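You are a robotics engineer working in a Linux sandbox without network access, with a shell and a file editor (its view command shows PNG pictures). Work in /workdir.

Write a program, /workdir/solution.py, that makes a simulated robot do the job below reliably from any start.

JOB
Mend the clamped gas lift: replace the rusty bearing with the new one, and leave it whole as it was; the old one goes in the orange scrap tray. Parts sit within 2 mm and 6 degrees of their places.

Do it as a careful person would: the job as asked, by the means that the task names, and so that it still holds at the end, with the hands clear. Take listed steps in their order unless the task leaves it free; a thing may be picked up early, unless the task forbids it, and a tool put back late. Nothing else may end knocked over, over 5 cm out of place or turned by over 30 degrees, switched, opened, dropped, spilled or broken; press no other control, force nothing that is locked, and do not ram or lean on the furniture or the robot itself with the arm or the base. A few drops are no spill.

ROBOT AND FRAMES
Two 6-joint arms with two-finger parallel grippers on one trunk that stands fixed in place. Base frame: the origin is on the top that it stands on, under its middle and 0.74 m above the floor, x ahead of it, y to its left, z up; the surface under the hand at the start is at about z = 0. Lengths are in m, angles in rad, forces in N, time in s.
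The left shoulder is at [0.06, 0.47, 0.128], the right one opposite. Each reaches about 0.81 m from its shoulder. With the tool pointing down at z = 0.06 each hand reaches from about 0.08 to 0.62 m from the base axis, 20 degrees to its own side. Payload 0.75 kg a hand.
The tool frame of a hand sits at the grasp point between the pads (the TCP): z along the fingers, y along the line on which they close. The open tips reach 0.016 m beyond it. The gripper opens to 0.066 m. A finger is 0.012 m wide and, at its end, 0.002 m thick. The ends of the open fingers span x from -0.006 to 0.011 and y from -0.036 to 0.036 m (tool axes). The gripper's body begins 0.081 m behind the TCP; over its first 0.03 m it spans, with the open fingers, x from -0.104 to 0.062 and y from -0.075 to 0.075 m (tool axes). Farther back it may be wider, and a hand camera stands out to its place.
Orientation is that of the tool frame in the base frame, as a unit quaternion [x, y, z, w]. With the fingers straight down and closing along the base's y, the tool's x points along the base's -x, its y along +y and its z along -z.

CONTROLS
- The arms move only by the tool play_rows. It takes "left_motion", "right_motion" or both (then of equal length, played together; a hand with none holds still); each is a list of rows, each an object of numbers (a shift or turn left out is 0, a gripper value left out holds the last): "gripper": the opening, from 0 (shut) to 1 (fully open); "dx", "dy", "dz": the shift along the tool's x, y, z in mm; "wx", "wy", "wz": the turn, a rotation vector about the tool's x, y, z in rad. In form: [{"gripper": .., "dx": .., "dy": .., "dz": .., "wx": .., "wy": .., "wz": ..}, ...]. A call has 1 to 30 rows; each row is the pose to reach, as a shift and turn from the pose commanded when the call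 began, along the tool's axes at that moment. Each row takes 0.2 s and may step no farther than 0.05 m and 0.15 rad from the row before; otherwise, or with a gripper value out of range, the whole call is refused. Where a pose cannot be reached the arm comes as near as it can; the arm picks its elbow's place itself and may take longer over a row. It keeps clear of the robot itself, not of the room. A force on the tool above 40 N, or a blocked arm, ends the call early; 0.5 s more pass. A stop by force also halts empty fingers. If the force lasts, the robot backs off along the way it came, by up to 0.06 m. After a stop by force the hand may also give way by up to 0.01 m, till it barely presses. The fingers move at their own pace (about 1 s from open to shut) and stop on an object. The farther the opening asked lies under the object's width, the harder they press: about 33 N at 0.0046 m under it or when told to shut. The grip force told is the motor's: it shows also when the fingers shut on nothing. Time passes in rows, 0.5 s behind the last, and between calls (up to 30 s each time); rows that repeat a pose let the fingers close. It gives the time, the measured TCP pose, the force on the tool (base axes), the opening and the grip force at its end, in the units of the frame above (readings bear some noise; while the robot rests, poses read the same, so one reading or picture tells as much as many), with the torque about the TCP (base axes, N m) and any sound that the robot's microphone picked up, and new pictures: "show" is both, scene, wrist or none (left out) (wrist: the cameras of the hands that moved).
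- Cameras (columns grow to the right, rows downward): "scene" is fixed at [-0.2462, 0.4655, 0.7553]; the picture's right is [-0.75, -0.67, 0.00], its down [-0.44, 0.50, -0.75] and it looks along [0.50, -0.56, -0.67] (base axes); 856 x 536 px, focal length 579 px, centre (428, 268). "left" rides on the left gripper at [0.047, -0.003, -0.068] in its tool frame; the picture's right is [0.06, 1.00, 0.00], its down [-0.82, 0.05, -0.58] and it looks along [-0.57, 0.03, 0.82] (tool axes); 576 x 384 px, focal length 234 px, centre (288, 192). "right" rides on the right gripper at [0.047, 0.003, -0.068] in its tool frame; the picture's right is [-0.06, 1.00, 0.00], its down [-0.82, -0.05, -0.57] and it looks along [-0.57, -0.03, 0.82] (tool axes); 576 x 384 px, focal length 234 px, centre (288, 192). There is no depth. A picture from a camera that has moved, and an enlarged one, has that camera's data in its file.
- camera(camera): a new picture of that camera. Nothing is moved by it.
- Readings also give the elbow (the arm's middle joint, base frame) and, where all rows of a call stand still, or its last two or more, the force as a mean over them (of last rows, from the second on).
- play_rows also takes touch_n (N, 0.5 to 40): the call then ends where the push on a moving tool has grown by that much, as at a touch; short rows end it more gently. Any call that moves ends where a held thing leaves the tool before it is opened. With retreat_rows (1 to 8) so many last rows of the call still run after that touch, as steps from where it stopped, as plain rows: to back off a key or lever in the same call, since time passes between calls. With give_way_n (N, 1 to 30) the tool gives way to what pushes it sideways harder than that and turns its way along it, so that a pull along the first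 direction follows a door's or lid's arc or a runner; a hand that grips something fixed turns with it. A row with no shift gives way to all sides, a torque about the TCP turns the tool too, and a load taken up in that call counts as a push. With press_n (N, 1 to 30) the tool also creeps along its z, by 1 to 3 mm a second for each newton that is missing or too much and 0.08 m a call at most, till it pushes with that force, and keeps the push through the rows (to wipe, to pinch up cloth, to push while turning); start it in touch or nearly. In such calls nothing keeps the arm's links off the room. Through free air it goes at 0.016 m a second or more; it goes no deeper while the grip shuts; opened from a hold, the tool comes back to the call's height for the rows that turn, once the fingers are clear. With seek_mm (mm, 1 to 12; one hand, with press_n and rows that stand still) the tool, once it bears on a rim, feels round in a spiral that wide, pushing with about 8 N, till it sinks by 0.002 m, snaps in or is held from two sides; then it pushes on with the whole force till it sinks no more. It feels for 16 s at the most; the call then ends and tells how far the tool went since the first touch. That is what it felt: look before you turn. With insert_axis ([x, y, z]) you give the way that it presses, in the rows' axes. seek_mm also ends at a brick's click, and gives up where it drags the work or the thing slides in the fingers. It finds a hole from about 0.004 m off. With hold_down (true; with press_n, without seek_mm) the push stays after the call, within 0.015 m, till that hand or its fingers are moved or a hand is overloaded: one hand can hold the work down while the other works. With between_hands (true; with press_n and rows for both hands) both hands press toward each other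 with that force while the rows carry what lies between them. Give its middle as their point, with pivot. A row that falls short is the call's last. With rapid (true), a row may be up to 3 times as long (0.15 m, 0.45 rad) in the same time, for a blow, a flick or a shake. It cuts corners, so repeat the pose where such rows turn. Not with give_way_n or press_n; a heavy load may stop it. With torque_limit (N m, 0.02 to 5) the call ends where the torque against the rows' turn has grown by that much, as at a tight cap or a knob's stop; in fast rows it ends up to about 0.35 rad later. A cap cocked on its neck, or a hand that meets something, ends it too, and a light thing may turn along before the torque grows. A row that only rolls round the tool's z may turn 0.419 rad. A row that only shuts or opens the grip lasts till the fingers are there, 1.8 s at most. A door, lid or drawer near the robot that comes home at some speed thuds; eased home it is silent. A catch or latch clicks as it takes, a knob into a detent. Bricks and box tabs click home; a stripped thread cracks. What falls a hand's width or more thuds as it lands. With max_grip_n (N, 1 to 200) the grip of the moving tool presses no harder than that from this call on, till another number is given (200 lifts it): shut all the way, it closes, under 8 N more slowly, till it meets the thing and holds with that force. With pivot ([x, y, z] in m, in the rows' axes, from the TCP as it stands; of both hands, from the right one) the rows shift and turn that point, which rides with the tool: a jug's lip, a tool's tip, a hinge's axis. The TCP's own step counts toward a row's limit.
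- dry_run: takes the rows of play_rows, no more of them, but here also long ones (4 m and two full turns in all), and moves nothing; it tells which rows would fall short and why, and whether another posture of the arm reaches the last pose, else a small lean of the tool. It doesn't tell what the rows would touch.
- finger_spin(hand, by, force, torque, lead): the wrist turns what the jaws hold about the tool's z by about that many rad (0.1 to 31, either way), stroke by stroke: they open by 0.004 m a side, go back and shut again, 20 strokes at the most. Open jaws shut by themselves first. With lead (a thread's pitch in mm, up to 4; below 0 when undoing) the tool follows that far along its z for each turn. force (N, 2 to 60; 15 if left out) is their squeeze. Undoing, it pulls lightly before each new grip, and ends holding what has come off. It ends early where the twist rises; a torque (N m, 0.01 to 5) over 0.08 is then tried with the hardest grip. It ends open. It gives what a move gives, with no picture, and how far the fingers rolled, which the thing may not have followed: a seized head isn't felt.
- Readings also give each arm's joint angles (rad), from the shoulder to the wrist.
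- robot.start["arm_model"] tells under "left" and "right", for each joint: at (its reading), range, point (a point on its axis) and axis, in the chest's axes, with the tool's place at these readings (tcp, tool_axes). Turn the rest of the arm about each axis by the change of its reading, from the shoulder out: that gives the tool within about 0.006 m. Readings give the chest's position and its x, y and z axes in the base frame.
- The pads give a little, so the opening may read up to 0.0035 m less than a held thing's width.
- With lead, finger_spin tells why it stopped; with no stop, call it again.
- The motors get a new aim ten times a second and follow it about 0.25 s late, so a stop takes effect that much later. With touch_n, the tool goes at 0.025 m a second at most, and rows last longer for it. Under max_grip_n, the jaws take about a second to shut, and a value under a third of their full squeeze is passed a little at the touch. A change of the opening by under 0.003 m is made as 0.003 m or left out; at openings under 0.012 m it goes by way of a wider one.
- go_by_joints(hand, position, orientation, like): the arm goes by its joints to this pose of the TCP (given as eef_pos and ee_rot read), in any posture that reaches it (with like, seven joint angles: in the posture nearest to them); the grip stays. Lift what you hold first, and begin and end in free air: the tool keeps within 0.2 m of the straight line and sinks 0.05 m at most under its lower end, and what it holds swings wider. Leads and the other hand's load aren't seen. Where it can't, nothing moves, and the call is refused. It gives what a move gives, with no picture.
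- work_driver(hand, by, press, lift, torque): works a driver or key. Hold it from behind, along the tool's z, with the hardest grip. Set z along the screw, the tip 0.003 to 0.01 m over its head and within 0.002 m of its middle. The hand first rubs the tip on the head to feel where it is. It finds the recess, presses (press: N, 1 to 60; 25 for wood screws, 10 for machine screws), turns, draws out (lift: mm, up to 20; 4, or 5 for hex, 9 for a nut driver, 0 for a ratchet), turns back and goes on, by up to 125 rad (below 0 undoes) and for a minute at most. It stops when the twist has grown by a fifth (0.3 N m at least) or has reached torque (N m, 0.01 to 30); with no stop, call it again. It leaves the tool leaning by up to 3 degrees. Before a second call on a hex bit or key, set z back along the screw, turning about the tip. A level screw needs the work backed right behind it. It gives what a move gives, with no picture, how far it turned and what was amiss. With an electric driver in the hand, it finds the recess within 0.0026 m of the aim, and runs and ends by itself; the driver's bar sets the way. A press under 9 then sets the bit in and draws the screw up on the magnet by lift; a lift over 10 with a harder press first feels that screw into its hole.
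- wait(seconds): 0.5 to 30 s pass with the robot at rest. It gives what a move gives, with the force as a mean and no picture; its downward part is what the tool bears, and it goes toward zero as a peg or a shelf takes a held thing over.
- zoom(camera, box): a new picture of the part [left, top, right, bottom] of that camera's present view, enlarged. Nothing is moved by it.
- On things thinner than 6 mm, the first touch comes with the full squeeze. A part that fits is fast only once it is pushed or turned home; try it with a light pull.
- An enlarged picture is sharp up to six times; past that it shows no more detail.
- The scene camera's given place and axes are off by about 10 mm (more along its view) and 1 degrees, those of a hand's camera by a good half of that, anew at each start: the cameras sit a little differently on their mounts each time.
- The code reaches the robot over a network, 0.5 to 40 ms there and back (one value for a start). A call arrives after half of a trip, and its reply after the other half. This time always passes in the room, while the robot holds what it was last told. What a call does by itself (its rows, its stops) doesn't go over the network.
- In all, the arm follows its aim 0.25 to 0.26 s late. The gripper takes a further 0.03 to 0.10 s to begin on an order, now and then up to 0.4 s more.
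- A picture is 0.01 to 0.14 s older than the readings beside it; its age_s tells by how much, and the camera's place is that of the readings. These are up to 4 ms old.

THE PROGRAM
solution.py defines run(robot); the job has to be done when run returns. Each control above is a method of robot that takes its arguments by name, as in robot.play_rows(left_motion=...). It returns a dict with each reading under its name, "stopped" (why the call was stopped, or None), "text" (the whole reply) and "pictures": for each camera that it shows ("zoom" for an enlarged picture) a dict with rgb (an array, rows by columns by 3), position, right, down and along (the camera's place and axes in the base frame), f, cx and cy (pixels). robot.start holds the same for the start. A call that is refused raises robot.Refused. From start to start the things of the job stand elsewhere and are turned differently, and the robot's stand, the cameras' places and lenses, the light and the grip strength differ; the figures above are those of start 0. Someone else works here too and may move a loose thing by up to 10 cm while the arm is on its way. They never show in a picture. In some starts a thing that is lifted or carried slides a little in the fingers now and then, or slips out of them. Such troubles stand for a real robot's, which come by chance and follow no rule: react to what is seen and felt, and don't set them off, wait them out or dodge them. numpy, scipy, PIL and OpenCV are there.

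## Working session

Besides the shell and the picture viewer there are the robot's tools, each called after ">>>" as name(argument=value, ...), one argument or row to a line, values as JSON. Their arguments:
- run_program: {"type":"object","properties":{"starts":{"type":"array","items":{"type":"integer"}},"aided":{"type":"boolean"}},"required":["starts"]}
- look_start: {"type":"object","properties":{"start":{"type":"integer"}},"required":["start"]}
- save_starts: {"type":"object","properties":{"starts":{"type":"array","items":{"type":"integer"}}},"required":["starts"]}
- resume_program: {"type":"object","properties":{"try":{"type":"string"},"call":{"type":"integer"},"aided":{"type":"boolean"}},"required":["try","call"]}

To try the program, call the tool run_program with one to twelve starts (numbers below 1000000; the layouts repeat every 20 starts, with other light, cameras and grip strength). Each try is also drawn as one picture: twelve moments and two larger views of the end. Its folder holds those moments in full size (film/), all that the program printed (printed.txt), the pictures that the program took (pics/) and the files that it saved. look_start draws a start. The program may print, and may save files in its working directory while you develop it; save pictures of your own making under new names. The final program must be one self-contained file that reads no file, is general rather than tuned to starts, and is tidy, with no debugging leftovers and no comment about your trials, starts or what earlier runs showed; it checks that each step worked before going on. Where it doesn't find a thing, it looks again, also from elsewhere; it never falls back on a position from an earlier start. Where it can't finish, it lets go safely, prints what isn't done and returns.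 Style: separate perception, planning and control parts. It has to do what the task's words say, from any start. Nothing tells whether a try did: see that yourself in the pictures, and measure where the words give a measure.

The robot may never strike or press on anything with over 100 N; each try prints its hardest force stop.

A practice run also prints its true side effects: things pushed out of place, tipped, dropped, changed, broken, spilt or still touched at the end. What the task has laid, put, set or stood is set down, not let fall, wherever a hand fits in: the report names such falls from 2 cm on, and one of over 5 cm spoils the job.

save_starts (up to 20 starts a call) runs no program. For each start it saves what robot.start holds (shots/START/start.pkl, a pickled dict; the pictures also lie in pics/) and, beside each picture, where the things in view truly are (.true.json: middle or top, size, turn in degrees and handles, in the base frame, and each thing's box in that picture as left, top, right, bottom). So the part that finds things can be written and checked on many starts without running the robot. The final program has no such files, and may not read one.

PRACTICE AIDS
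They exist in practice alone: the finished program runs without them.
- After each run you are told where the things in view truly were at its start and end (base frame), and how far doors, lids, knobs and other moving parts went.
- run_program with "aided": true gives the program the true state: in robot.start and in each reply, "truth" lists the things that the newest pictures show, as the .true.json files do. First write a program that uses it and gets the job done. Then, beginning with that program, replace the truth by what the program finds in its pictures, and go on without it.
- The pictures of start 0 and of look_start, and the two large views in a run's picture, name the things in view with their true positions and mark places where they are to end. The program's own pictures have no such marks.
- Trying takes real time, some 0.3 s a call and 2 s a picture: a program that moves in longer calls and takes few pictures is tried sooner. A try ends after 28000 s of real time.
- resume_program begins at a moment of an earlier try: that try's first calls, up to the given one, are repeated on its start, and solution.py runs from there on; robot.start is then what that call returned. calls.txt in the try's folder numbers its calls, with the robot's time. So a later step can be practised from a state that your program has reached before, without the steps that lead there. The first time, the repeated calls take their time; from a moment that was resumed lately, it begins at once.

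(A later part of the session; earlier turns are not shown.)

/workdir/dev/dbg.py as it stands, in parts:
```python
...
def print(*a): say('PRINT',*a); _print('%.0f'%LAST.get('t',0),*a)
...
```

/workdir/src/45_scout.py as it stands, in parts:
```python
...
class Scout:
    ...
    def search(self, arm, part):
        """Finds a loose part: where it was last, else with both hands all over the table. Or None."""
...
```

```bash
cd /workdir && cat src/10_base.py; cat dev/dbg.py; ls dev
```

```text
"""Mends a clamped gas lift: takes it apart, swaps the rusty bearing for the new one and builds it up again.

The file has six parts: the things of the job, perception, planning, control, scouting, and the job's steps.
Both hands work leaning forward, so that their cameras look straight down past the pads.
"""
from collections import namedtuple
from contextlib import suppress
from itertools import islice, product

import cv2
import numpy as np
from scipy import ndimage
from scipy.spatial.transform import Rotation

MM = 1e-3
UP = np.array([0.0, 0.0, 1.0])


def turn(vector):
    """The rotation matrix of a rotation vector."""
    return cv2.Rodrigues(np.asarray(vector, float))[0]


def turn_of(matrix):
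    """The rotation vector of a rotation matrix."""
    return Rotation.from_matrix(matrix).as_rotvec()


def unit(vectors):
    return vectors / np.linalg.norm(vectors, axis=-1, keepdims=True)


def wrap(angle):
    return (angle + np.pi) % (2 * np.pi) - np.pi


def at_height(point, z):
    return np.array([point[0], point[1], z])


def heading(azimuth):
    return np.array([np.cos(azimuth), np.sin(azimuth), 0.0])


def apart(a, b):
    """The level distance between points."""
    return np.linalg.norm((np.asarray(a) - b)[..., :2], axis=-1)


class Mishap(Exception):
    """A step went wrong, and may be tried again."""


class Failure(Exception):
    """The job can't go on."""


# ---------------------------------------------------------------------------------------------------------
# The things of the job
# ---------------------------------------------------------------------------------------------------------

class Part:
    """A round part of the lift; its measures are given in mm.

    rims: the outer edges of its top as seen from above, each as radius and depth under the top.
    height, mouth: how far its top lies over its foot, and over where the rod enters it.
    seat: how far its top lies over the rod's tip in the whole lift.
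    hold: how far under its top the pads take it.
    flare: how much its radius grows from its rims to its middle.
    sag: how far its weight pulls a hand down.
    doubt: how far off its height may seem in a picture.
    squeeze: the hardest grip that leaves it round, in N.
    underside: the paint round its open end, if it has a right way up."""

    def __init__(self, name, paint, rims, height, mouth, seat, hold, flare=0.0, sag=0, doubt=4.5, squeeze=200,
                 underside=None):
        self.name, self.paint, self.squeeze, self.underside = name, paint, squeeze, underside
        self.rims = np.array(rims) * MM
        self.radius = self.rims[:, 0].max() + flare * MM
        self.height, self.mouth, self.seat, self.hold = np.array([height, mouth, seat, hold]) * MM
        self.sag, self.doubt = sag * MM, doubt * MM
        self.opening = 2 * self.radius + max(9 * MM, 0.6 * self.radius)
        self.hang = max(self.height - self.hold, 0)


CAP = Part("retaining cap", "red", [(8, 0), (9.5, 1.5)], 16, 16, 8, 11, doubt=2, underside="red")
BRASS = Part("brass washer", "brass", [(11.7, 0), (12, 0.3)], 4, 4, -9, 4)
TUBE = Part("outer tube", "black or sheen", [(23.5, 0.8)], 121, 3, -13, 48, flare=1.5, sag=3, doubt=2,
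            underside="white")
RING = Part("cushion ring", "orange", [(12.3, 0), (12.6, 0.3)], 8, 8, -16, 5, squeeze=5)
STEEL = Part("thrust washer", "steel", [(14.2, 0), (14.5, 0.3)], 3, 3, -24, 4.5)
RUSTY = Part("rusty bearing", "rust", [(13, 0)], 6, 5, -28, 4)
NEW = Part("new bearing", "green", [(13, 0)], 6, 5, -28, 4)

COVERS = (CAP, BRASS, TUBE, RING, STEEL)  # what has to come off the rod before the bearing, from the top

ROD_HEIGHT = 0.207
PLATE_SIZE, PLATE_HEIGHT = (0.12, 0.08), 8 * MM
CLAMP_SIZE, CLAMP_HEIGHT = (0.066, 0.05), 43 * MM
BOARD_SIZE, BOARD_HEIGHT = (0.17, 0.09), 6 * MM
PEGS = np.array([(x, y, 0) for x in (-0.05, 0, 0.05) for y in (-0.025, 0.025)])
TRAY_SIZE, TRAY_HEIGHT, TRAY_FLOOR = (0.13, 0.10), 28 * MM, 4 * MM
LEAFLET_HEIGHT = 0.27
TRUNK = (0, 0, 0.055, 1)  # x, y, radius and top

TABLE_COLOUR = np.array([0.59, 0.65, 0.72])
PAINTS = {  # the ranges of hue, saturation and value, in a light that gives the table its colour
    "red": ((-15, 10), (0.5, 1), (0.2, 9)),
    "orange": ((11, 32), (0.62, 1), (0.25, 9)),
    "tray": ((0, 33), (0.35, 1), (0.15, 9)),
    "rust": ((10, 28), (0.4, 0.8), (0.1, 0.85)),
    "brass": ((34, 56), (0.58, 1), (0.1, 9)),
    "wood": ((24, 50), (0.28, 0.66), (0.25, 9)),
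    "green": ((85, 170), (0.18, 1), (0.15, 9)),
    "steel": ((-60, 300), (0, 0.3), (0.1, 9)),
    "black": ((-60, 300), (0, 1), (0, 0.33)),
    "sheen": ((0, 50), (0.04, 0.3), (0, 0.65)),
    "white": ((-30, 90), (0, 0.25), (0.55, 9)),
    "paper": ((-30, 90), (0, 0.25), (0.55, 1.9)),
    "table": ((185, 235), (0.07, 0.45), (0.42, 9)),
}




# ===== debugging hooks =====
import json, time, traceback
from PIL import Image
np.set_printoptions(precision=3,suppress=True,linewidth=200)
N=[0]; LAST={}; DEPTH=[0]; STEP=['']
def mm(v): return (np.asarray(v)*1e3).round(1)
LOG=open('log.txt','w',buffering=1)
_print=print
def say(*a): _print('%6.1f #%d'%(LAST.get('t',0),LAST.get('n',0)),' '*DEPTH[0],*a,file=LOG)
def print(*a): say('PRINT',*a); _print('%.0f'%LAST.get('t',0),*a)
def keep(name,view,point=np.zeros(3)):
    N[0]+=1; n=f'{N[0]:03d}_{name}'
    Image.fromarray(view.rgb.astype('u1')).save(n+'.png',compress_level=1)
    json.dump(dict(position=view.position.tolist(),right=view.axes[:,0].tolist(),down=view.axes[:,1].tolist(),along=view.axes[:,2].tolist(),f=view.focal,cx=view.middle[0],cy=view.middle[1],point=point.tolist(),gains=view.gains.tolist()),open(n+'.json','w'))
def show(x):
    if isinstance(x,Sighting): return f'<{mm(x.place)} tilt {np.degrees(np.arccos(min(1,x.axes[2,2]))):.1f} sh {x.share:.2f}>'
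    if isinstance(x,Part): return x.name
    if isinstance(x,Arm): return x.side
    if isinstance(x,np.ndarray): return str(mm(x)) if x.shape==(3,) else ('az%.0f/%.0f'%tuple(np.degrees([np.arctan2(*ahead(x)[1::-1]),pitch_of(x)])) if x.shape==(3,3) else (str(mm(x).tolist()) if x.ndim==2 and x.shape[1]==3 and len(x)<6 else ''))
    if isinstance(x,(bool,np.bool_)) or x is None: return str(x)
    if isinstance(x,float): return '%.3f'%x
    if type(x) is tuple: return ' '.join(map(show,x))
    return ''
def trace(owner,name,enter=False,args=True):
    fn=owner[name] if isinstance(owner,dict) else getattr(owner,name)
    def w(*a,**k):
        s=' '.join(filter(None,map(show,a))) if args else ''
        if enter:
            say(name.upper(),s); DEPTH[0]+=1; old=STEP[0]; STEP[0]=name+''.join('_'+x.name.split()[0] for x in a if isinstance(x,Part))
        try: r=fn(*a,**k)
        finally:
            if enter: DEPTH[0]-=1; STEP[0]=old
        if not enter or r is not None: say(name,'' if enter else s,'->',show(r))
        return r
    if isinstance(owner,dict): owner[name]=w
    else: setattr(owner,name,w)
for n in 'shows_washer_under find_part find_rectangle find_patch find_lift spot_part find_fingers'.split(): trace(globals(),n,args=n=='find_part')
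for n in 'take_off pick_up fetch set_down lay_aside thread remove scrap mount recover give_up'.split(): trace(Job,n,True)
for n in 'measure_board measure_lift approach_tray look_on_rod look_over search locate hover'.split(): trace(Scout,n,True)
trace(Arm,'best_stance'); trace(Bench,'seated'); trace(Scout,'check_grip')
_look=Arm.look
def look(s,*a):
    v=_look(s,*a); keep(STEP[0],v,s.point); say(f'pic {N[0]} at',mm(s.point)); return v
Arm.look=look
_settle=Arm.settle
def settle(s,p,*a,**k):
    TRAIL[:]=[mm(p-s.point).tolist()]
    try: _settle(s,p,*a,**k)
    finally: say('settle',len(TRAIL)-1,str(TRAIL).replace(',','').replace("'",''),'bias',mm(s.bias))
TRAIL=[]
_move=Arm.move
def move(s,p,*a,**k):
    _move(s,p,*a,**k); TRAIL.append(mm(p-s.point).tolist()+['F%.0f'%s.push])
Arm.move=move
Arm.settle=settle
_sink=Arm.sink
def sink(s,p,*a,**k):
    TRAIL[:]=[]; r=_sink(s,p,*a,**k); say('sink',r,str(TRAIL).replace(',','').replace("'",''),'off',mm(s.point-p),'at',mm(s.point),'F',LAST.get(s.side+'_ft_force')); return r
Arm.sink=sink
_grip=Arm.grip
def grip(s,*a,**k):
    _grip(s,*a,**k); say('grip',mm(s.opening),LAST[s.side+'_grip_force'],'at',mm(s.point))
Arm.grip=grip
_level=Arm.level
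def level(s,*a):
    b=np.degrees(turn_of(s.lean.skew(s.angles))); r=_level(s,*a); say('level',b,'->',np.degrees(turn_of(s.lean.skew(s.angles)))); return r
Arm.level=level
import pickle
_survey=Scout.survey
def survey(s,l,r):
    _survey(s,l,r); b=s.bench
    pickle.dump(dict(tips=b.tips,levels=b.levels,board=tuple(b.board),plate=tuple(b.plate),table=b.table,leaflet=b.leaflet,model=s.robot.start['arm_model'],chest=s.robot.start['chest position']),open('bench.pkl','wb'))
Scout.survey=survey
class Spy:
    def __init__(s,r): s.r=r; s.start=r.start; s.Refused=r.Refused; s.seen={}
    def __getattr__(s,name):
        def call(**k):
            r=getattr(s.r,name)(**k); n=LAST.get('n',0)+1
            LAST.update({a:b for a,b in r.items() if a not in('pictures','truth')}); LAST['n']=n
            odd={a:b for a,b in r.items() if (a=='stopped' and b) or 'sound' in a or 'reach' in a or 'heard' in a}
            if odd and name!='dry_run': say('!!',name,odd)
            for t in r.get('truth',None) or []:
                if 'centre' in t:
                    key=(t['name'],); sig=(*t['centre'],t['tilt']); old=s.seen.setdefault(key,[])
                    if sig not in old[-2:]: old.append(sig); say('      T',t['name'],t['centre'],'tilt',t['tilt'])
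            return r
        return call
_gu=Job.give_up
def give_up_trace(s): say(traceback.format_exc()); _gu(s)
Job.give_up=give_up_trace
_run=run
def run(robot):
    try: _run(Spy(robot))
    except Exception: say(traceback.format_exc()); print('EXC',STEP[0],traceback.format_exc()[-250:])
    print('END cpu',round(time.process_time()))
a1.py
a10.py
a11.py
a12.py
a13.py
a14.py
a15.py
a16.py
a2.py
a3.py
a4.py
a5.py
a6.py
a7.py
a8.py
a9.py
b1.py
b2.py
b3.py
b4.py
b5.py
brief.sh
c1.py
c2.py
chain.py
cling.py
cling2.py
cling3.py
col.pkl
ctl0.py
dbg.py
e1.py
e10.py
e11.py
e12.py
e13.py
e14.py
e15.py
e16.py
e17.py
e18.py
e19.py
e2.py
e20.py
e21.py
e22.py
e23.py
e24.py
e3.py
e4.py
e5.py
e6.py
e7.py
e8.py
e9.py
ed.py
entry.py
exp.py
falls.py
grips.py
kin.py
lay.py
lg.sh
lib0.py
mis.sh
mounts.npy
off.py
p1.py
p2.py
p3.py
pics.py
seat.py
slips.py
t.py
t1.py
t2.py
t3.py
t4.py
t5.py
t6.py
t_balls.py
t_berth.py
t_berth2.py
t_berths.py
t_cling.py
t_col.py
t_col2.py
t_crop.py
t_env.py
t_ext.py
t_fing.py
t_fing2.py
t_flank.py
t_flank2.py
t_high.py
t_hull.py
t_loc.py
t_map.py
t_maps.py
t_mounts.py
t_paper.py
t_perch.py
t_r.py
t_survey.py
t_tight.py
t_tray.py
t_tray2.py
t_tray3.py
t_tube.py
t_under.py
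tubefalls.py
unused.py
v0.py
```

```bash
cd /workdir && grep -n "^def \|^class " src/20_see.py; sed -n '/^def shows_washer_under/,/^def /p' src/20_see.py; sed -n '/^def find_part/,/^def spot_part/p' src/20_see.py; sed -n '/^class Bench/,$p' src/30_plan.py
```

```text
10:class View:
68:class Outline:
122:def level_grid(middle, half, step):
128:def edge_field(view, grid, step, paint=None):
142:def edge_scores(field, points, normals, step):
154:def match_outline(view, outline, guess, search, depth, turns, step, paint=None):
171:def trace_edges(view, outline, reach, darker_inside):
191:def robust_solve(rows, values, noise, prior):
201:def fit_outline(view, outline, place, axes, reaches, shift, tilt, darker_inside=False, layers=1):
230:def tilt_of(axes):
234:def turns_like(axes):
240:def paint_share(view, paint, outlines):
244:def rings(face, inner, outer):
248:def shades(view, face, inner, outer):
253:def is_mistaken(view, part, face, turns):
266:def find_face(view, part, guess, search, depth, turns):
283:def find_flank(view, part, guess, search, depth):
300:def clearest(sightings):
304:def find_part(view, part, guess, search, depth, turns=UPRIGHT):
316:def shows_washer_under(view, part, top):
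325:def find_rectangle(view, guess, size, search, yaws):
332:def find_patch(view, paint, near, within, area, gap=0.0):
349:def find_board(view, near=WORK_MIDDLE, within=WORK_REACH):
353:def find_tray(view, near=WORK_MIDDLE, within=WORK_REACH, gap=0.0):
357:def find_lift(view):
368:def leaflet_mask(grid, paper, bare):
379:def spot_part(view, part, near, within):
401:def map_table(views, step=5 * MM):
416:def finger_outline(opening):
428:def find_fingers(view, tcp, axes, opening):
def shows_washer_under(view, part, top):
    """Whether a thrust washer hangs under a narrower part: its rim then shows round some of the part's."""
    middles = level_grid(top - part.height * UP, 1.3 * MM, 0.15 * MM).reshape(-1, 1, 3)
    inside, outside = (middles + Outline.circle(STEEL.radius + shift).points for shift in (-0.2 * MM, 0.25 * MM))
    clear = apart(view.on_level(inside, top[2]), top) > part.radius + 0.25 * MM
    edge = np.linalg.norm(view.sample(inside) - view.sample(outside), axis=-1) > 25
    return np.mean(clear & edge & view.painted(inside, STEEL.paint), axis=1).max() > 0.36


def find_rectangle(view, guess, size, search, yaws):
def find_part(view, part, guess, search, depth, turns=UPRIGHT):
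    """A part's top within search of guess and within depth of its height, turned in about one of these ways.

    Its shadow can make a flat part seem to lean, so it counts as flat wherever that fits clearly."""
    if turns is LYING:
        return find_flank(view, part, guess, search, depth)
    flat = find_face(view, part, guess, search, depth, UPRIGHT) if turns is LEANING else None
    if flat and flat.share > CLEAR_SHARE:
        return flat
    return clearest([flat, find_face(view, part, guess, search, depth, turns)])


def shows_washer_under(view, part, top):
    """Whether a thrust washer hangs under a narrower part: its rim then shows round some of the part's."""
    middles = level_grid(top - part.height * UP, 1.3 * MM, 0.15 * MM).reshape(-1, 1, 3)
    inside, outside = (middles + Outline.circle(STEEL.radius + shift).points for shift in (-0.2 * MM, 0.25 * MM))
    clear = apart(view.on_level(inside, top[2]), top) > part.radius + 0.25 * MM
    edge = np.linalg.norm(view.sample(inside) - view.sample(outside), axis=-1) > 25
    return np.mean(clear & edge & view.painted(inside, STEEL.paint), axis=1).max() > 0.36


def find_rectangle(view, guess, size, search, yaws):
    """The middle and the axes of a nearly level rectangle near guess."""
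    outline = Outline.rectangle(size)
    middle, axes = match_outline(view, outline, guess, search, 8 * MM, [turn(yaw * UP) for yaw in yaws], 1.5 * MM)
    return fit_outline(view, outline, middle, axes, (5 * MM, 3 * MM, 2 * MM, 1.5 * MM, 1.2 * MM), 0.01, 0.05)


def find_patch(view, paint, near, within, area, gap=0.0):
    """The patch of a paint, at the height of near, that comes closest to an area; None if none is like it.

    Pieces within gap of each other are one. Its axes follow its longer side; its share tells how close it comes."""
    step = np.sqrt(area) / 30
    grid = level_grid(near, within, step)
    mask = cv2.morphologyEx(view.painted(grid, paint).astype(np.uint8), cv2.MORPH_OPEN, np.ones((3, 3)))
    mask = cv2.morphologyEx(mask, cv2.MORPH_CLOSE, np.ones((5 + 2 * int(gap / step / 2),) * 2))
    patches = []
    for contour in cv2.findContours(mask, cv2.RETR_EXTERNAL, cv2.CHAIN_APPROX_NONE)[0]:
        ratio = max(cv2.contourArea(cv2.convexHull(contour)), 1) * step ** 2 / area
        middle, (length, width), yaw = cv2.minAreaRect(contour)
        patches.append(Sighting(grid[0, 0] + step * np.append(middle, 0),
                                turn(np.radians(yaw + 90 * (width > length)) * UP), min(ratio, 1 / ratio)))
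    return clearest(patch for patch in patches if patch.share > 0.45)


def find_board(view, near=WORK_MIDDLE, within=WORK_REACH):
    return find_patch(view, "wood", at_height(near, BOARD_HEIGHT), within, np.prod(BOARD_SIZE))


def find_tray(view, near=WORK_MIDDLE, within=WORK_REACH, gap=0.0):
    return find_patch(view, "orange", at_height(near, 0.8 * TRAY_HEIGHT), within, np.prod(TRAY_SIZE), gap)


def find_lift(view):
    """The tip of the whole lift's rod, from the red cap on the black tube; None if the view doesn't show them."""
    grid = level_grid(WORK_MIDDLE + ROD_HEIGHT * UP, WORK_REACH, 3 * MM)
    across = 0.7 * TUBE.radius * unit(np.cross(grid - view.position + 1e-6, UP))
    tube = np.mean([view.painted(grid - below * UP + side * across, "black")
                    for below in (0.03, 0.06, 0.09, 0.12) for side in (-1, 1)], axis=0)
    scores = ndimage.uniform_filter(view.painted(grid, CAP.paint) * tube, 6)
    best = np.unravel_index(scores.argmax(), scores.shape)
    return Sighting(grid[best], np.eye(3), scores[best]) if scores[best] > 0.35 else None


def leaflet_mask(grid, paper, bare):
    """Which grid points show the leaflet or what is drawn on it, from those that show paper and bare table."""
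    step = apart(grid[0, 0], grid[0, 1])
    paper = (paper & ~bare & (grid[..., 0] > 0.2)).astype(np.uint8)
    for operation, size in ((cv2.MORPH_CLOSE, 5 * MM), (cv2.MORPH_OPEN, 25 * MM), (cv2.MORPH_CLOSE, 0.08)):
        paper = cv2.morphologyEx(paper, operation, np.ones((1 + 2 * round(size / step / 2),) * 2))
    for contour in cv2.findContours(paper, cv2.RETR_EXTERNAL, cv2.CHAIN_APPROX_NONE)[0]:
        cv2.fillConvexPoly(paper, cv2.convexHull(contour), 1)
    return (paper > 0) & (ndimage.uniform_filter(bare.astype(float), int(0.05 / step)) < 0.4)


def spot_part(view, part, near, within):
class Bench:
    """What is known of the table and of the things on it."""

    def __init__(self):
        self.tips, self.levels = {}, {}  # the rod's tip and the table's height, as each side's hand measures them
        self.stack = {part: part.seat for part in COVERS + (RUSTY,)}  # what is on the rod, and how far over its tip
        self.loose = {}  # the tops of the parts that are off the rod
        self.plate = self.board = self.tray = self.table = None
        self.leaflet = np.zeros((0, 3))

    def seated(self, part):
        return self.stack.get(part) == part.seat

    def note_on_rod(self, side, part, top):
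        """Notes how high a part is on the rod: in its seat, unless its top is clearly seen elsewhere."""
        height = top[2] - self.tips[side][2]
        self.stack[part] = part.seat if abs(height - part.seat) < part.doubt else height
        self.loose.pop(part, None)

    def note_held(self, part):
        self.stack.pop(part, None)
        self.loose.pop(part, None)

    def obstacles(self, side, but=None):
        """What stands on the table, as upright cylinders: x, y, radius and top."""
        tip, level = self.tips.get(side, self.tips["left"]), self.levels.get(side, 0)
        rows = [TRUNK, (*tip[:2], 0.026 if TUBE in self.stack else 0.015, level + ROD_HEIGHT + CAP.seat)]
        rows += [(*peg[:2], radius * MM, self.board.place[2] + top * MM) for radius, top in ((7, 12), (3, 20))
                 for peg in self.board.place + PEGS @ self.board.axes.T]
        rows += [(*top[:2], part.radius, top[2]) for part, top in self.loose.items() if part is not but]
        rows += [(*point[:2], 0.01, point[2]) for point in self.leaflet]
        boxes = [(tip, self.plate.axes, PLATE_SIZE, PLATE_HEIGHT), (tip, self.plate.axes, CLAMP_SIZE, CLAMP_HEIGHT)]
        if self.tray:
            boxes.append((self.tray.place, self.tray.axes, TRAY_SIZE, TRAY_HEIGHT))
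        for middle, axes, size, height in boxes:
            edge = Outline.rectangle(size, 0).placed(middle, axes).points[::2]
            rows += [(*point[:2], 2 * MM, level + height) for point in edge]
        return np.array(rows)

    def berths(self, part, chains, pitch):
        """Spots of bare table where a part can wait with room for the hands of some arms, the best first.

        The parts wait in the open before a shoulder, far from the table's edges; the tall tube beyond the others."""
        (grid, bare), obstacles = self.table, self.obstacles(chains[0].side, part)
        distance, azimuth = (0.35, 0.03) if part is not TUBE else (0.48, 0.13) if pitch == PITCH else (0.33, 0.25)
        wish = chains[0].shoulder + distance * heading(chains[0].inward * azimuth)
        caution = 1.3 if len(chains) == 1 else 0.6
        free = ndimage.distance_transform_edt(np.pad(bare, 1))[1:-1, 1:-1] * apart(grid[0, 0], grid[0, 1])
        spots = grid[::2, ::2][free[::2, ::2] > max(part.radius, part.height / 2) + 0.014 * caution]
        for chain in chains:
            spots = spots[(apart(spots, chain.shoulder) > NEAREST_BERTH) & (apart(spots, chain.shoulder) < REACH)]
        gaps = (apart(spots[:, None], obstacles[:, :3]) - obstacles[:, 2]).min(1)
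        spots = spots[gaps > part.radius + 0.023 * caution]
        stages = {(cruise(part), PITCH), (part.hang + 0.035, pitch), (part.hang, pitch), (part.hang, PITCH)}
        for spot in spots[np.argsort(apart(spots, wish))]:
            near = obstacles[apart(obstacles[:, :3], spot) < 0.3]
            poses = [(chain, at_height(spot, z), chain.stance(spot, each)) for chain in chains for z, each in stages]
            if (all(min(room(*pose, part.opening, near)) > caution for pose in poses)
                    and all(chain.reaches(point, axes) for chain, point, axes in poses)):
                yield at_height(spot, self.levels[chains[0].side])

    def lookout(self, chain, place):
        """The pose at the cruising height that comes nearest over a place with room for the hand."""
        azimuth = chain.inward * np.clip(chain.inward * chain.azimuth(place), -0.8, 1.7)
        for distance in np.linspace(np.clip(apart(place, chain.shoulder), NEAREST_BERTH, REACH), NEAREST_BERTH, 10):
            pose = chain.pose(distance, azimuth, CRUISE, chain.inward * LEAST_SWING)
            if chain.reaches(*pose) and min(room(chain, *pose, FULL_OPENING, self.obstacles(chain.side))) > 1:
                break
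        return pose

    def haunts(self, chain, part):
        """The places round which an arm looks for a loose part, from where it was last outward."""
        last = self.loose.get(part, self.tips[chain.side])
        places = [chain.pose(distance, chain.inward * azimuth, 0, 0)[0] for distance, azimuth in
                  ((TUCK, -0.5), (0.5, 0), (TUCK, 0.3), (TUCK, 1), (0.5, 0.7), (0.5, 1.3), (TUCK, 1.7))]
        return [last] + sorted(places, key=lambda place: apart(place, last))
```

```bash
cd /workdir && grep -n -E "REMOVE thrust|SCRAP" runs/060_start555/log.txt; awk '/REMOVE thrust/{f=1} f{print; n++} n>60{exit}' runs/060_start555/log.txt | cut -c1-260
```

```text
230: 271.5 #187  REMOVE thrust washer
277: 312.9 #212  SCRAP rusty bearing
290: 328.9 #221  SCRAP rusty bearing
1269:1030.0 #730  SCRAP rusty bearing
 271.5 #187  REMOVE thrust washer
 271.5 #187   FETCH right thrust washer
 271.5 #187    TAKE_OFF right thrust washer
 277.6 #188     HOVER right thrust washer [ 304.2 -111.8  175.4] az76/30 0.006
 279.1 #189      settle 1 [[-0.4 2.3 -59.6] [0.1 0.1 -1.2 F-2]] bias [ 0.1 -0.2 -0.9]
 279.1 #190            T rusty bearing [0.3, -0.1, 0.176] tilt 2
 279.1 #190      pic 46 at [ 303.8 -111.6  191.5]
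 279.1 #190      find_part thrust washer [ 304.2 -111.8  175.4] 0.008 0.006 -> <[ 303.6 -111.2  175.1] tilt 0.0 sh 1.00>
 279.1 #190     hover  -> <[ 303.6 -111.2  175.1] tilt 0.0 sh 1.00>
 287.4 #196     sink True [[-0.0 0.7 0.2 F-1] [0.1 0.8 0.7 F-2] [0.5 0.1 0.9 F-2] [0.7 -0.4 1.6 F-2] [0.0 -0.8 1.4 F-2] [0.0 -0.7 1.0 F1]] off [-0.   0.7 -1. ] at [ 303.3 -111.5  171.8] F [1.5, 2.8, 1.1]
 288.6 #197     settle 1 [[0.0 -0.7 -1.0] [0.0 -0.7 0.5 F0]] bias [ 0.7 -0.6 -0.7]
 290.1 #198           T thrust washer [0.3, -0.1, 0.182] tilt 1
 290.1 #198     grip 26.0 23.0 at [ 303.4 -111.4  170.5]
 290.1 #198     seated thrust washer -> True
 293.3 #199           T thrust washer [0.3, -0.099, 0.223] tilt 1
 293.3 #199           T rusty bearing [0.3, -0.099, 0.217] tilt 2
 293.3 #200           T thrust washer [0.3, -0.1, 0.171] tilt 2
 293.3 #200     pic 47 at [ 304.4 -110.7  211.2]
 293.3 #200     find_part thrust washer [ 304.6 -111.   216. ] 0.009 0.005 -> <[ 304.5 -110.4  216.3] tilt 0.0 sh 0.82>
 293.3 #200     check_grip right -> [ 2.8  0.  -4.2]
 293.3 #200   LAY_ASIDE right
 293.3 #201          T thrust washer [0.3, -0.099, 0.222] tilt 1
 298.5 #202          T thrust washer [0.452, -0.421, 0.259] tilt 0
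 298.5 #202          T rusty bearing [0.452, -0.421, 0.254] tilt 1
 298.5 #202    SET_DOWN right [ 450.  -420.    -7.4] az27/30 az27/30
 301.6 #203           T thrust washer [0.3, -0.1, 0.171] tilt 2
 301.6 #203           T thrust washer [0.45, -0.429, 0.014] tilt 2
 301.6 #203           T rusty bearing [0.45, -0.429, 0.009] tilt 3
 302.7 #204           T thrust washer [0.451, -0.428, 0.016] tilt 1
 302.7 #204           T rusty bearing [0.451, -0.428, 0.01] tilt 2
 302.7 #204     settle 2 [[-0.2 1.3 -240.3] [1.2 -0.1 2.4 F0] [-0.1 -1.1 0.9 F-2]] bias [ 1.1 -1.   0.8]
 304.2 #205           T thrust washer [0.3, -0.1, 0.171] tilt 2
 304.2 #205           T thrust washer [0.448, -0.43, 0.011] tilt 2
 304.2 #205           T rusty bearing [0.448, -0.43, 0.006] tilt 2
 305.7 #206           T thrust washer [0.449, -0.431, 0.009] tilt 2
 305.7 #206           T rusty bearing [0.449, -0.431, 0.004] tilt 1
 307.2 #207           T thrust washer [0.3, -0.1, 0.171] tilt 2
 307.2 #207           T thrust washer [0.452, -0.431, 0.009] tilt 0
 307.2 #207           T rusty bearing [0.451, -0.431, 0.004] tilt 0
 309.1 #208           T thrust washer [0.453, -0.43, 0.009] tilt 0
 309.1 #208           T rusty bearing [0.453, -0.431, 0.004] tilt 0
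 309.1 #208     sink False [[2.2 0.1 0.8 F-2] [1.0 1.2 -0.4 F-0] [-1.4 0.6 -3.3 F4] [-3.8 -0.4 -6.2 F3]] off [ 3.8  0.4 31.3] at [ 453.8 -419.6   -1.1] F [-3.4, -0.3, 3.4]
 310.2 #209           T thrust washer [0.3, -0.1, 0.171] tilt 2
 312.9 #212     pic 48 at [ 453.4 -419.5   25. ]
 312.9 #212     find_part thrust washer [ 453.8 -419.6   -4.4] 0.010 0.010 -> <[ 452.3 -421.9    3. ] tilt 0.0 sh 1.00>
 312.9 #212    set_down  -> <[ 452.3 -421.9    3. ] tilt 0.0 sh 1.00>
 312.9 #212   lay_aside  -> <[ 452.3 -421.9    3. ] tilt 0.0 sh 1.00>
 312.9 #212  SCRAP rusty bearing
 312.9 #212   FETCH left rusty bearing
 312.9 #212    TAKE_OFF left rusty bearing
 322.4 #214     HOVER left rusty bearing [299.2 -99.7 175.2] az-87/40 0.006
 323.9 #215      settle 1 [[-1.6 -2.0 -63.0] [-0.9 1.3 -0.7 F2]] bias [-0.3  0.5 -0.3]
 323.9 #216            T rubber bumper [0.3, -0.1, 0.135] tilt 0
 323.9 #216      pic 49 at [ 300.8 -100.4  191. ]
 323.9 #216      find_part rusty bearing [299.2 -99.7 175.2] 0.008 0.006 -> None
 323.9 #216  PRINT Trying to put the rusty bearing into the tray: it isn't where it should be
 323.9 #216  RECOVER rusty bearing
 326.0 #218   LOOK_ON_ROD left rusty bearing
 328.9 #221    pic 50 at [ 301.  -100.1  221.7]
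 328.9 #221    find_part rusty bearing [299.2 -99.7 191.7] 0.008 0.019 -> None
 328.9 #221  SCRAP rusty bearing
```

```bash
cd /workdir && head -40 dev/cling3.py; python3 - <<'E'
import glob,re
# grip at the thrust washer's take-off in all logged runs: opening and whether the bearing moved
rows=[]
for p in sorted(glob.glob('runs/0[4-6]*/log.txt')):
    t=open(p).read()
    m=re.search(r'REMOVE thrust washer.*?(?=SCRAP)',t,re.S)
    if not m: continue
    s=m.group(0)
    g=re.search(r'grip ([\d.]+) ([\d.]+) at \[\s*([-\d.]+)\s+([-\d.]+)\s+([-\d.]+)',s)
    f=re.search(r'find_part thrust washer.*-> <\[\s*([-\d.]+)\s+([-\d.]+)\s+([-\d.]+)',s)
    c=re.search(r'check_grip.*-> \[\s*([-\d.]+)\s+([-\d.]+)\s+([-\d.]+)',s)
    moved=re.findall(r'T (\S.*?) \[([^\]]*)\]',s)
    r=[x for x in moved if 'rust' in x[0] or 'old' in x[0] or 'worn' in x[0]]
    if g and c: rows.append((p.split('/')[1],g.group(1),g.group(2),c.groups(),r[-1:] ))
for r in rows: print(*r)
E
```

```text
import glob,re,sys
import numpy as np
name,under,z0=sys.argv[1],sys.argv[2],float(sys.argv[3]); rows=[]
for f in sorted(glob.glob('/workdir/runs/0[0-9]*_start*/log.txt')):
    L=open(f).read().split('\n')
    for i,l in enumerate(L):
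        if re.search(r'TAKE_OFF \w+ '+name,l):
            g=c=None; cl=False; top=None
            for k in L[i+1:i+70]:
                if re.search('TAKE_OFF|RECOVER|MOUNT',k): break
                m=re.search(r' grip (\S+) (\S+) at \[(.*?)\]',k)
                if m and g is None: g=(float(m[1]),float(m[2]))
                m=re.search(r'check_grip.*\[(.*?)\]',k)
                if m and c is None: c=np.array(m[1].split(),float)
                m=re.search(r'T '+under+r' \[(.*?)\]',k)
                if m and g and float(m[1].split(',')[2])>z0: cl=True
            if g and c is not None: rows.append((round(c[0]*.5-c[2]*.866,1),round(c[0]*.866+c[2]*.5,1),c[1],g,cl,f.split('/')[3]))
rows.sort(key=lambda r:-r[0]); print(len(rows),'depth quantiles',np.percentile([r[0] for r in rows],[0,10,50,90,100]),'fwd',np.percentile([r[1] for r in rows],[0,10,50,90,100]),'width',np.percentile([r[3][0] for r in rows],[0,10,50,90,100]))
for k,r in enumerate(rows):
    if r[4] or k<3: print(k,*r)
048_start220 25.6 31.2 ('3.', '0.1', '-2.8') [('thrust washer', '0.456, -0.421, 0.002')]
048_start401 25.5 33.0 ('3.3', '-0.', '-3.6') [('thrust washer', '0.3, -0.1, 0.171')]
048_start402 25.6 32.7 ('3.5', '-0.', '-2.8') [('thrust washer', '0.25, -0.05, 0.172')]
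048_start403 25.7 24.1 ('3.5', '-0.', '-3.1') [('thrust washer', '0.462, -0.494, 0.002')]
048_start404 25.7 33.3 ('2.1', '0.2', '-3.7') [('thrust washer', '0.449, -0.411, 0.002')]
048_start405 27.6 33.6 ('2.7', '-0.1', '-3.4') [('thrust washer', '0.433, -0.506, 0.002')]
048_start406 25.9 19.8 ('2.9', '0.1', '-3.2') [('thrust washer', '0.467, -0.429, 0.002')]
048_start407 27.7 29.8 ('2.9', '-0.', '-3.') [('thrust washer', '0.438, -0.505, 0.002')]
048_start408 27.7 28.2 ('4.7', '0.', '-3.7') [('thrust washer', '0.455, -0.506, 0.002')]
048_start409 25.6 33.4 ('3.8', '0.', '-3.') [('thrust washer', '0.466, -0.489, 0.002')]
048_start410 26.0 20.0 ('4.1', '0.1', '-2.') [('thrust washer', '0.361, -0.487, 0.002')]
048_start411 25.8 23.9 ('3.1', '-0.1', '-3.8') [('thrust washer', '0.448, -0.413, 0.002')]
049_start420 25.6 33.5 ('3.9', '-0.', '-2.2') [('thrust washer', '0.457, -0.421, 0.002')]
049_start423 27.7 33.8 ('4.3', '-0.1', '-4.1') [('thrust washer', '0.3, 0.0, 0.171')]
049_start432 26.0 20.8 ('4.', '0.1', '-2.') [('thrust washer', '0.441, -0.504, 0.002')]
049_start433 27.6 22.5 ('2.4', '-0.2', '-3.9') [('thrust washer', '0.3, 0.0, 0.171')]
049_start434 27.4 31.2 ('3.7', '0.2', '-2.7') [('thrust washer', '0.45, -0.504, 0.002')]
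049_start435 25.7 32.7 ('4.3', '0.', '-3.') [('thrust washer', '0.475, -0.472, 0.002')]
050_start216 25.9 30.9 ('5.3', '0.1', '-3.4') [('thrust washer', '0.3, -0.05, 0.172')]
050_start218 27.7 30.6 ('3.', '-0.1', '-3.9') [('thrust washer', '0.459, -0.423, 0.002')]
050_start436 27.8 23.1 ('3.5', '0.', '-3.3') [('thrust washer', '0.439, -0.505, 0.002')]
050_start437 27.5 33.3 ('2.4', '0.1', '-2.7') [('thrust washer', '0.3, 0.0, 0.171')]
050_start438 25.7 23.8 ('2.9', '-0.1', '-3.1') [('thrust washer', '0.449, -0.414, 0.002')]
050_start439 25.8 21.9 ('5.2', '0.', '-3.6') [('thrust washer', '0.439, -0.501, 0.002')]
050_start440 27.8 28.4 ('3.3', '-0.1', '-4.2') [('thrust washer', '0.444, -0.411, 0.002')]
050_start441 25.8 33.0 ('4.2', '0.', '-3.9') [('thrust washer', '0.437, -0.502, 0.002')]
050_start442 27.8 33.0 ('2.9', '0.', '-3.') [('thrust washer', '0.473, -0.432, 0.002')]
050_start443 25.7 23.5 ('3.', '-0.', '-2.') [('thrust washer', '0.442, -0.503, 0.002')]
050_start444 25.5 33.3 ('2.3', '0.', '-3.7') [('thrust washer', '0.459, -0.421, 0.002')]
050_start445 26.0 29.6 ('4.4', '-0.1', '-3.3') [('thrust washer', '0.447, -0.507, 0.002')]
051_start444 25.5 32.9 ('3.5', '0.', '-3.5') [('thrust washer', '0.467, -0.432, 0.002')]
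051_start446 25.8 33.2 ('3.7', '-0.', '-3.5') [('thrust washer', '0.446, -0.512, 0.002')]
051_start447 25.7 21.5 ('3.9', '0.1', '-2.7') [('thrust washer', '0.447, -0.403, 0.002')]
051_start448 27.7 32.8 ('3.5', '-0.1', '-3.2') [('thrust washer', '0.423, -0.394, 0.002')]
051_start449 25.7 32.9 ('4.2', '-0.', '-4.') [('thrust washer', '0.46, -0.499, 0.002')]
052_start461 27.6 32.9 ('3.5', '-0.2', '-2.4') [('thrust washer', '0.3, -0.1, 0.171')]
052_start462 25.8 23.4 ('3.7', '0.1', '-3.3') [('thrust washer', '0.45, -0.412, 0.002')]
052_start463 27.6 28.1 ('3.2', '-0.1', '-4.4') [('thrust washer', '0.44, -0.505, 0.002')]
052_start464 25.7 32.7 ('2.1', '0.', '-2.9') [('thrust washer', '0.458, -0.422, 0.002')]
052_start465 25.6 33.2 ('3.3', '-0.2', '-2.9') [('thrust washer', '0.436, -0.506, 0.002')]
052_start466 26.0 23.7 ('4.8', '0.1', '-3.2') [('thrust washer', '0.3, 0.0, 0.172')]
052_start467 25.7 25.0 ('3.7', '0.1', '-3.5') [('thrust washer', '0.25, -0.1, 0.172')]
052_start468 28.1 27.0 ('3.6', '-0.', '-4.1') [('thrust washer', '0.455, -0.506, 0.002')]
052_start469 27.7 33.3 ('3.', '-0.', '-3.5') [('thrust washer', '0.457, -0.499, 0.002')]
052_start470 27.7 32.9 ('3.7', '0.1', '-3.') [('thrust washer', '0.455, -0.424, 0.002')]
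052_start471 25.6 33.0 ('4.1', '-0.1', '-2.7') [('thrust washer', '0.449, -0.514, 0.002')]
052_start472 26.0 24.0 ('3.3', '0.1', '-3.7') [('thrust washer', '0.447, -0.404, 0.002')]
053_start473 25.7 32.5 ('4.', '-0.', '-3.7') [('thrust washer', '0.3, 0.0, 0.171')]
053_start474 25.8 29.6 ('3.3', '0.1', '-2.7') [('thrust washer', '0.449, -0.503, 0.002')]
053_start475 25.7 28.7 ('3.3', '-0.', '-3.4') [('thrust washer', '0.473, -0.472, 0.002')]
053_start476 25.6 32.4 ('2.7', '0.', '-2.5') [('thrust washer', '0.438, -0.505, 0.002')]
053_start477 27.5 33.4 ('4.1', '0.1', '-2.3') [('thrust washer', '0.447, -0.409, 0.002')]
053_start478 27.8 31.6 ('3.1', '-0.1', '-3.8') [('thrust washer', '0.45, -0.413, 0.002')]
053_start479 27.9 25.8 ('3.1', '-0.', '-3.6') [('thrust washer', '0.439, -0.503, 0.002')]
053_start480 25.6 33.6 ('3.9', '0.1', '-2.3') [('thrust washer', '0.455, -0.505, 0.002')]
053_start481 25.6 33.4 ('4.4', '0.1', '-3.6') [('thrust washer', '0.437, -0.503, 0.002')]
053_start482 27.8 28.8 ('3.', '-0.', '-3.') [('thrust washer', '0.25, -0.05, 0.171')]
053_start483 25.8 32.8 ('3.6', '0.1', '-2.3') [('thrust washer', '0.442, -0.504, 0.002')]
053_start484 27.7 28.0 ('2.6', '-0.2', '-4.9') [('thrust washer', '0.3, -0.05, 0.171')]
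054_start485 25.7 33.3 ('4.2', '0.', '-3.2') [('thrust washer', '0.445, -0.404, 0.002')]
054_start486 25.9 33.0 ('3.6', '-0.', '-3.6') [('thrust washer', '0.458, -0.42, 0.002')]
054_start487 27.9 33.2 ('3.5', '-0.1', '-4.4') [('thrust washer', '0.437, -0.504, 0.002')]
054_start488 27.3 33.6 ('3.9', '0.1', '-3.3') [('thrust washer', '0.451, -0.505, 0.002')]
054_start489 25.4 33.3 ('2.4', '0.', '-2.7') [('thrust washer', '0.456, -0.499, 0.002')]
054_start490 27.3 21.4 ('3.7', '-0.', '-2.8') [('thrust washer', '0.455, -0.424, 0.002')]
054_start492 25.8 22.3 ('3.4', '0.', '-2.7') [('thrust washer', '0.441, -0.504, 0.002')]
054_start493 25.6 33.1 ('3.4', '0.', '-3.4') [('thrust washer', '0.45, -0.517, 0.002')]
054_start494 25.6 32.7 ('3.2', '0.2', '-2.3') [('thrust washer', '0.457, -0.412, 0.002')]
054_start495 25.8 22.1 ('4.2', '-0.1', '-3.4') [('thrust washer', '0.379, -0.527, 0.002')]
054_start496 25.8 33.1 ('4.8', '0.1', '-3.2') [('thrust washer', '0.45, -0.504, 0.002')]
060_start306 27.8 22.9 ('3.4', '-0.', '-3.7') [('thrust washer', '0.47, -0.428, 0.002')]
060_start314 26.2 22.3 ('4.2', '0.1', '-3.5') [('thrust washer', '0.2, 0.0, 0.171')]
060_start330 27.8 33.4 ('4.8', '-0.1', '-3.5') [('thrust washer', '0.455, -0.424, 0.002')]
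060_start491 25.5 28.3 ('2.3', '0.', '-3.1') [('thrust washer', '0.347, -0.443, 0.002')]
060_start525 26.0 30.3 ('5.5', '-0.1', '-2.1') [('thrust washer', '0.437, -0.506, 0.002')]
060_start528 25.8 29.6 ('4.6', '-0.1', '-3.4') [('thrust washer', '0.457, -0.506, 0.002')]
060_start533 27.6 33.4 ('3.2', '0.', '-3.2') [('thrust washer', '0.3, 0.0, 0.171')]
060_start534 27.4 32.9 ('2.8', '-0.1', '-3.4') [('thrust washer', '0.2, 0.0, 0.171')]
060_start555 26.0 23.0 ('2.8', '0.', '-4.2') [('thrust washer', '0.3, -0.1, 0.171')]
060_start562 27.6 31.6 ('2.7', '-0.1', '-3.1') [('thrust washer', '0.45, -0.412, 0.002')]
060_start567 27.8 29.2 ('5.5', '-0.1', '-5.3') [('thrust washer', '0.45, -0.402, 0.002')]
060_start585 27.9 33.5 ('3.3', '0.', '-3.7') [('thrust washer', '0.461, -0.495, 0.002')]
```

```bash
cd /workdir && sed -n '236,302p;379,400p' src/20_see.py; grep -n "SHARE =" src/*.py; grep -n -A45 "FETCH left rusty bearing" runs/060_start555/log.txt | sed -n '60,75p' | cut -c1-200; sed -n '1225,1275p' runs/060_start555/log.txt | cut -c1-220
```

```text
    tilt = np.degrees(tilt_of(axes))
    return UPRIGHT if tilt < 12 else LEANING if tilt < 85 else LYING if tilt < 95 else UPTURNED


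def paint_share(view, paint, outlines):
    return view.painted(np.array([outline.points for outline in outlines]), paint).mean()


def rings(face, inner, outer):
    return [Outline.circle(radius, 48).placed(face.place, face.axes) for radius in np.linspace(inner, outer, 5)]


def shades(view, face, inner, outer):
    """The brightness round a face, between two radii."""
    return view.sample(np.array([ring.points for ring in rings(face, inner, outer)])).mean((0, 2)) + 15


def is_mistaken(view, part, face, turns):
    """Whether a face is the wrong end of a part, or that of the other part of much the same size and colour.

    An open end is dark in its middle; the rusty bearing has a row of balls, and the cushion ring has none."""
    radius = part.radius if turns is UPTURNED else part.rims[0, 0]
    if part.underside:
        middle, border = (shades(view, face, a * radius, b * radius).mean() for a, b in ((0.25, 0.4), (0.82, 0.92)))
        return (middle < 0.7 * border) != (turns is UPTURNED)
    waves = np.abs(np.fft.rfft(shades(view, face, 0.6 * radius, 0.76 * radius)))
    ripple = 2 * waves[6:11].max() / waves[0]
    return ripple < 0.03 if part is RUSTY else ripple > 0.09 and part is RING


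def find_face(view, part, guess, search, depth, turns):
    """A part's upper face: it has the part's paint, and a clear rim or another paint round it. Or None."""
    rims, paint = ([(part.radius, 0)], part.underside) if turns is UPTURNED else (part.rims, part.paint)
    outline, radius = Outline.circles(rims), rims[0][0]
    step = max(1.3 * view.pixel_size(guess), 0.16 * MM)
    top, axes = match_outline(view, outline, guess, search, depth, turns, step, paint)
    seen = fit_outline(view, outline, top, axes, (2 * step, 1.5 * step, 1.5 * step), (MM, MM, 0.3 * depth),
                       0.1 if turns is LEANING else 1e-6, layers=len(rims))
    inside = paint_share(view, paint, rings(seen, 0.5 * radius, 0.92 * radius))
    outside = paint_share(view, paint, rings(seen, 1.15 * part.radius, 1.4 * part.radius))
    if part is STEEL:  # its grey is much like the table's
        least_paint, least_rim = 0.8, 0.6 if turns is UPRIGHT else 0.8
    else:
        least_paint, least_rim = 0.35, 0.7 if outside > 0.5 * inside else 0.58
    return None if inside < least_paint or seen.share < least_rim or is_mistaken(view, part, seen, turns) else seen


def find_flank(view, part, guess, search, depth):
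    """The highest point over the middle of a part that lies on its side. Or None."""
    middle = guess - part.radius * UP
    sides = [(axes[:, 2], unit(np.cross(axes[:, 2], view.position - middle))) for axes in LYING]
    turns = [np.column_stack([np.cross(side, axis), side, axis]) for axis, side in sides]
    outline = Outline.flank(part.radius, part.height)
    step = max(1.3 * view.pixel_size(middle), part.height / 80, 0.16 * MM)
    middle, axes = match_outline(view, outline, middle, search, depth, turns, step, part.paint)
    seen = fit_outline(view, outline, middle, axes, (3 * step, 2 * step, 1.5 * step), (MM, MM, 0.3 * depth),
                       (1e-6, 1e-6, 0.1))
    inner = Outline.flank(0.7 * part.radius, 0.6 * part.height).placed(seen.place, seen.axes)
    least_paint, least_rim = (0.88, 0.4) if part is TUBE else (0.5, 0.6)
    if seen.share < least_rim or paint_share(view, part.paint, [inner]) < least_paint:
        return None
    return seen._replace(place=seen.place + part.radius * UP)


def clearest(sightings):
    return max(filter(None, sightings), key=lambda sighting: sighting.share, default=None)

def spot_part(view, part, near, within):
    """The places in a wide view where a part may be, the likeliest and nearest first; not those on the leaflet.

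    The thrust washer is painted much like the table and the cushion ring like the tray, so there they need a rim.
    A thin part that stands on its edge shows as no more than a speck on the bare table."""
    step = max(view.pixel_size(near), MM)
    grid, size = level_grid(near, within + 1.1 * part.radius, step), int(1.6 * part.radius / step)
    rim = Outline.circle(part.rims[-1, 0])
    edges = edge_scores(edge_field(view, grid, step), rim.points, rim.normals, step)
    painted = view.painted(grid, part.paint) | view.painted(grid, part.underside or part.paint)
    paint = ndimage.uniform_filter(painted.astype(float), size)
    on_tray = ndimage.uniform_filter(view.painted(grid, "tray").astype(float), 3 * size) > 0.25
    paint *= (paint > 0.15) * (edges > 0.36 if part is STEEL else (edges > 0.55) | ~on_tray if part is RING else 1)
    bare = view.painted(grid, "table")
    inner, outer = (ndimage.uniform_filter(1.0 - bare, width) for width in (size, 2 * size))
    paint += 0.5 * np.clip(inner - 2 * outer, 0, 0.3) * (inner > 3 * outer)
    scores = (edges + 0.1) * (paint + 0.05) * (paint > 0.015) * ~leaflet_mask(grid, view.painted(grid, "paper"), bare)
    peaks = (scores == ndimage.maximum_filter(scores, int(2 * part.radius / step))) & (scores > 0.03)
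    places = grid[peaks]
    return places[np.argsort(apart(places, near) - 0.3 * scores[peaks])][:8]


src/20_see.py:222:CLEAR_SHARE, FAIR_SHARE = 0.87, 0.75  # of an outline that lies on edges: beyond doubt, and enough to reach for it
--
1270:1030.0 #730   FETCH left rusty bearing
1271-1030.0 #730    SEARCH left rusty bearing
1272-1030.0 #730     LOOK_OVER right rusty bearing [ 463.6 -490.3   -1.4]
1273-1035.5 #731      LOCATE right rusty bearing [ 463.6 -490.3   -1.4] 0.250
1274-1035.5 #732       pic 489 at [ 463.2 -491.6  249.9]
1275-1035.5 #732       spot_part  -> az-41/-6
1276-1035.5 #733       pic 490 at [ 463.1 -491.6  250. ]
1277-1035.5 #733       find_part rusty bearing [ 447.1 -430.    -1.4] 0.005 0.025 -> <[ 446.  -429.    -1.3] tilt 0.0 sh 0.94>
1278-1035.5 #733      locate  -> <[ 446.  -429.    -1.3] tilt 0.0 sh 0.94>
1279-1035.5 #733     look_over  -> <[ 446.  -429.    -1.3] tilt 0.0 sh 0.94>
1280-1035.5 #733     LOOK_OVER right rusty bearing [ 446.  -429.    -1.3]
1281-1037.5 #734      LOCATE right rusty bearing [ 446.  -429.    -1.3] 0.250
1282-1037.5 #735       pic 491 at [ 445.5 -429.4  248.3]
1283-1037.5 #735       spot_part  -> az-42/-4
1284-1037.5 #736       pic 492 at [ 445.5 -429.4  248.3]
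 976.0 #693       find_part thrust washer [ 450.9 -431.5   -4.4] 0.005 0.025 -> <[ 451.1 -431.1    4.3] tilt 0.0 sh 1.00>
 976.0 #693      locate  -> <[ 451.1 -431.1    4.3] tilt 0.0 sh 1.00>
 976.0 #693     look_over  -> <[ 451.1 -431.1    4.3] tilt 0.0 sh 1.00>
 976.0 #693    search  -> <[ 451.1 -431.1    4.3] tilt 0.0 sh 1.00>
 976.0 #693    PICK_UP right thrust washer <[ 451.1 -431.1    4.3] tilt 0.0 sh 1.00>
 976.0 #694     best_stance right [ 451.1 -431.1    1.3] 0.038 [  -0.    0. 1000.] -> 0.052 az26/30
 976.0 #694     best_stance left [ 451.1 -431.1    1.3] 0.038 [  -0.    0. 1000.] -> inf None
 981.5 #697     pic 485 at [ 450.5 -430.9   66.5]
 981.5 #697     find_part thrust washer [ 451.1 -431.1    4.3] 0.030 0.020 -> <[ 451.2 -423.7    4.5] tilt 0.0 sh 1.00>
 981.5 #697     HOVER right thrust washer [ 451.2 -423.7    4.5] az26/30 0.008
 983.0 #698      settle 1 [[0.7 7.1 -47.0] [-0.1 0.8 -1.7 F2]] bias [ 1.4 -0.1  0.1]
 983.0 #699      pic 486 at [ 450.9 -423.5   20.7]
 983.0 #699      find_part thrust washer [ 451.2 -423.7    4.5] 0.008 0.008 -> <[ 452.4 -421.3    3.3] tilt 0.0 sh 1.00>
 983.0 #699     hover  -> <[ 452.4 -421.3    3.3] tilt 0.0 sh 1.00>
 990.3 #704     sink True [[1.6 0.9 1.7 F-2] [-0.2 0.1 1.0 F-1] [-0.5 -0.5 -0.2 F-1] [-1.1 -0.6 0.2 F-2] [-0.8 0.0 -0.5 F-1]] off [ 0.8 -0.   0.5] at [ 452.3 -421.8    2.7] F [1.4, 0.7, -0.6]
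 997.1 #710     settle 6 [[-0.8 0.0 -2.5] [1.6 -0.0 0.2 F-1] [-1.3 -0.3 -0.6 F-0] [-1.1 -0.4 -0.4 F-0] [-1.0 -0.4 -0.4 F1] [-0.9 -0.4 -0.3 F0] [0.6 -0.3 0.1 F0]] bias [ 0.6 -0.6 -0.2]
 998.6 #711           T thrust washer [0.454, -0.43, 0.009] tilt 0
 998.6 #711     grip 25.7 23.4 at [ 451.3 -421.5    0.3]
1000.5 #712           T thrust washer [0.455, -0.429, 0.033] tilt 1
1000.5 #712           T rusty bearing [0.453, -0.43, 0.004] tilt 0
1000.5 #712    pick_up  -> 
1000.5 #712    LAY_ASIDE right
1003.7 #714           T thrust washer [0.464, -0.491, 0.26] tilt 1
1003.7 #714     SET_DOWN right [ 460.  -490.    -7.4] az17/30 az17/30
1006.6 #715            T thrust washer [0.461, -0.5, 0.017] tilt 0
1006.6 #715      settle 1 [[0.2 0.1 -242.1] [0.2 -0.8 -0.4 F0]] bias [ 0.6 -0.9 -0.3]
1008.2 #716            T thrust washer [0.462, -0.502, 0.013] tilt 0
1009.7 #717            T thrust washer [0.46, -0.502, 0.008] tilt 1
1011.0 #718            T thrust washer [0.46, -0.502, 0.005] tilt 0
1012.3 #719            T thrust washer [0.461, -0.502, 0.003] tilt 0
1013.8 #720            T thrust washer [0.463, -0.503, 0.003] tilt 1
1015.9 #721            T thrust washer [0.465, -0.503, 0.003] tilt 1
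1015.9 #721      sink False [[-0.5 0.4 0.4 F-0] [1.2 0.2 1.5 F-0] [0.6 0.6 0.8 F-0] [-0.6 0.2 -0.9 F0] [-2.6 0.3 -4.3 F4] [-4.6 -0.1 -7.6 F7]] off [ 4.6  0.1 27. ] at [ 464.6 -489.9   -5.4] F [-2.1, 0.0, 7.4]
1017.0 #722            T thrust washer [0.465, -0.503, 0.002] tilt 0
1019.9 #725      pic 487 at [ 463.1 -490.    24.2]
1019.9 #725      find_part thrust washer [ 464.6 -489.9   -4.4] 0.010 0.010 -> <[ 465.4 -491.9   -3.7] tilt 0.0 sh 1.00>
1019.9 #725     set_down  -> <[ 465.4 -491.9   -3.7] tilt 0.0 sh 1.00>
1019.9 #725    lay_aside  -> <[ 465.4 -491.9   -3.7] tilt 0.0 sh 1.00>
1019.9 #725  PRINT Trying to put the rusty bearing into the tray: it isn't on the table
1019.9 #725  RECOVER rusty bearing
1022.0 #727   LOOK_ON_ROD right rusty bearing
1030.0 #730          T thrust washer [0.3, -0.1, 0.171] tilt 2
1030.0 #730    pic 488 at [ 303.7 -110.9  219.5]
1030.0 #730    find_part rusty bearing [ 304.2 -111.8  187.9] 0.008 0.019 -> None
1030.0 #730  SCRAP rusty bearing
1030.0 #730   FETCH left rusty bearing
1030.0 #730    SEARCH left rusty bearing
1030.0 #730     LOOK_OVER right rusty bearing [ 463.6 -490.3   -1.4]
1035.5 #731      LOCATE right rusty bearing [ 463.6 -490.3   -1.4] 0.250
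1035.5 #732       pic 489 at [ 463.2 -491.6  249.9]
1035.5 #732       spot_part  -> az-41/-6
```

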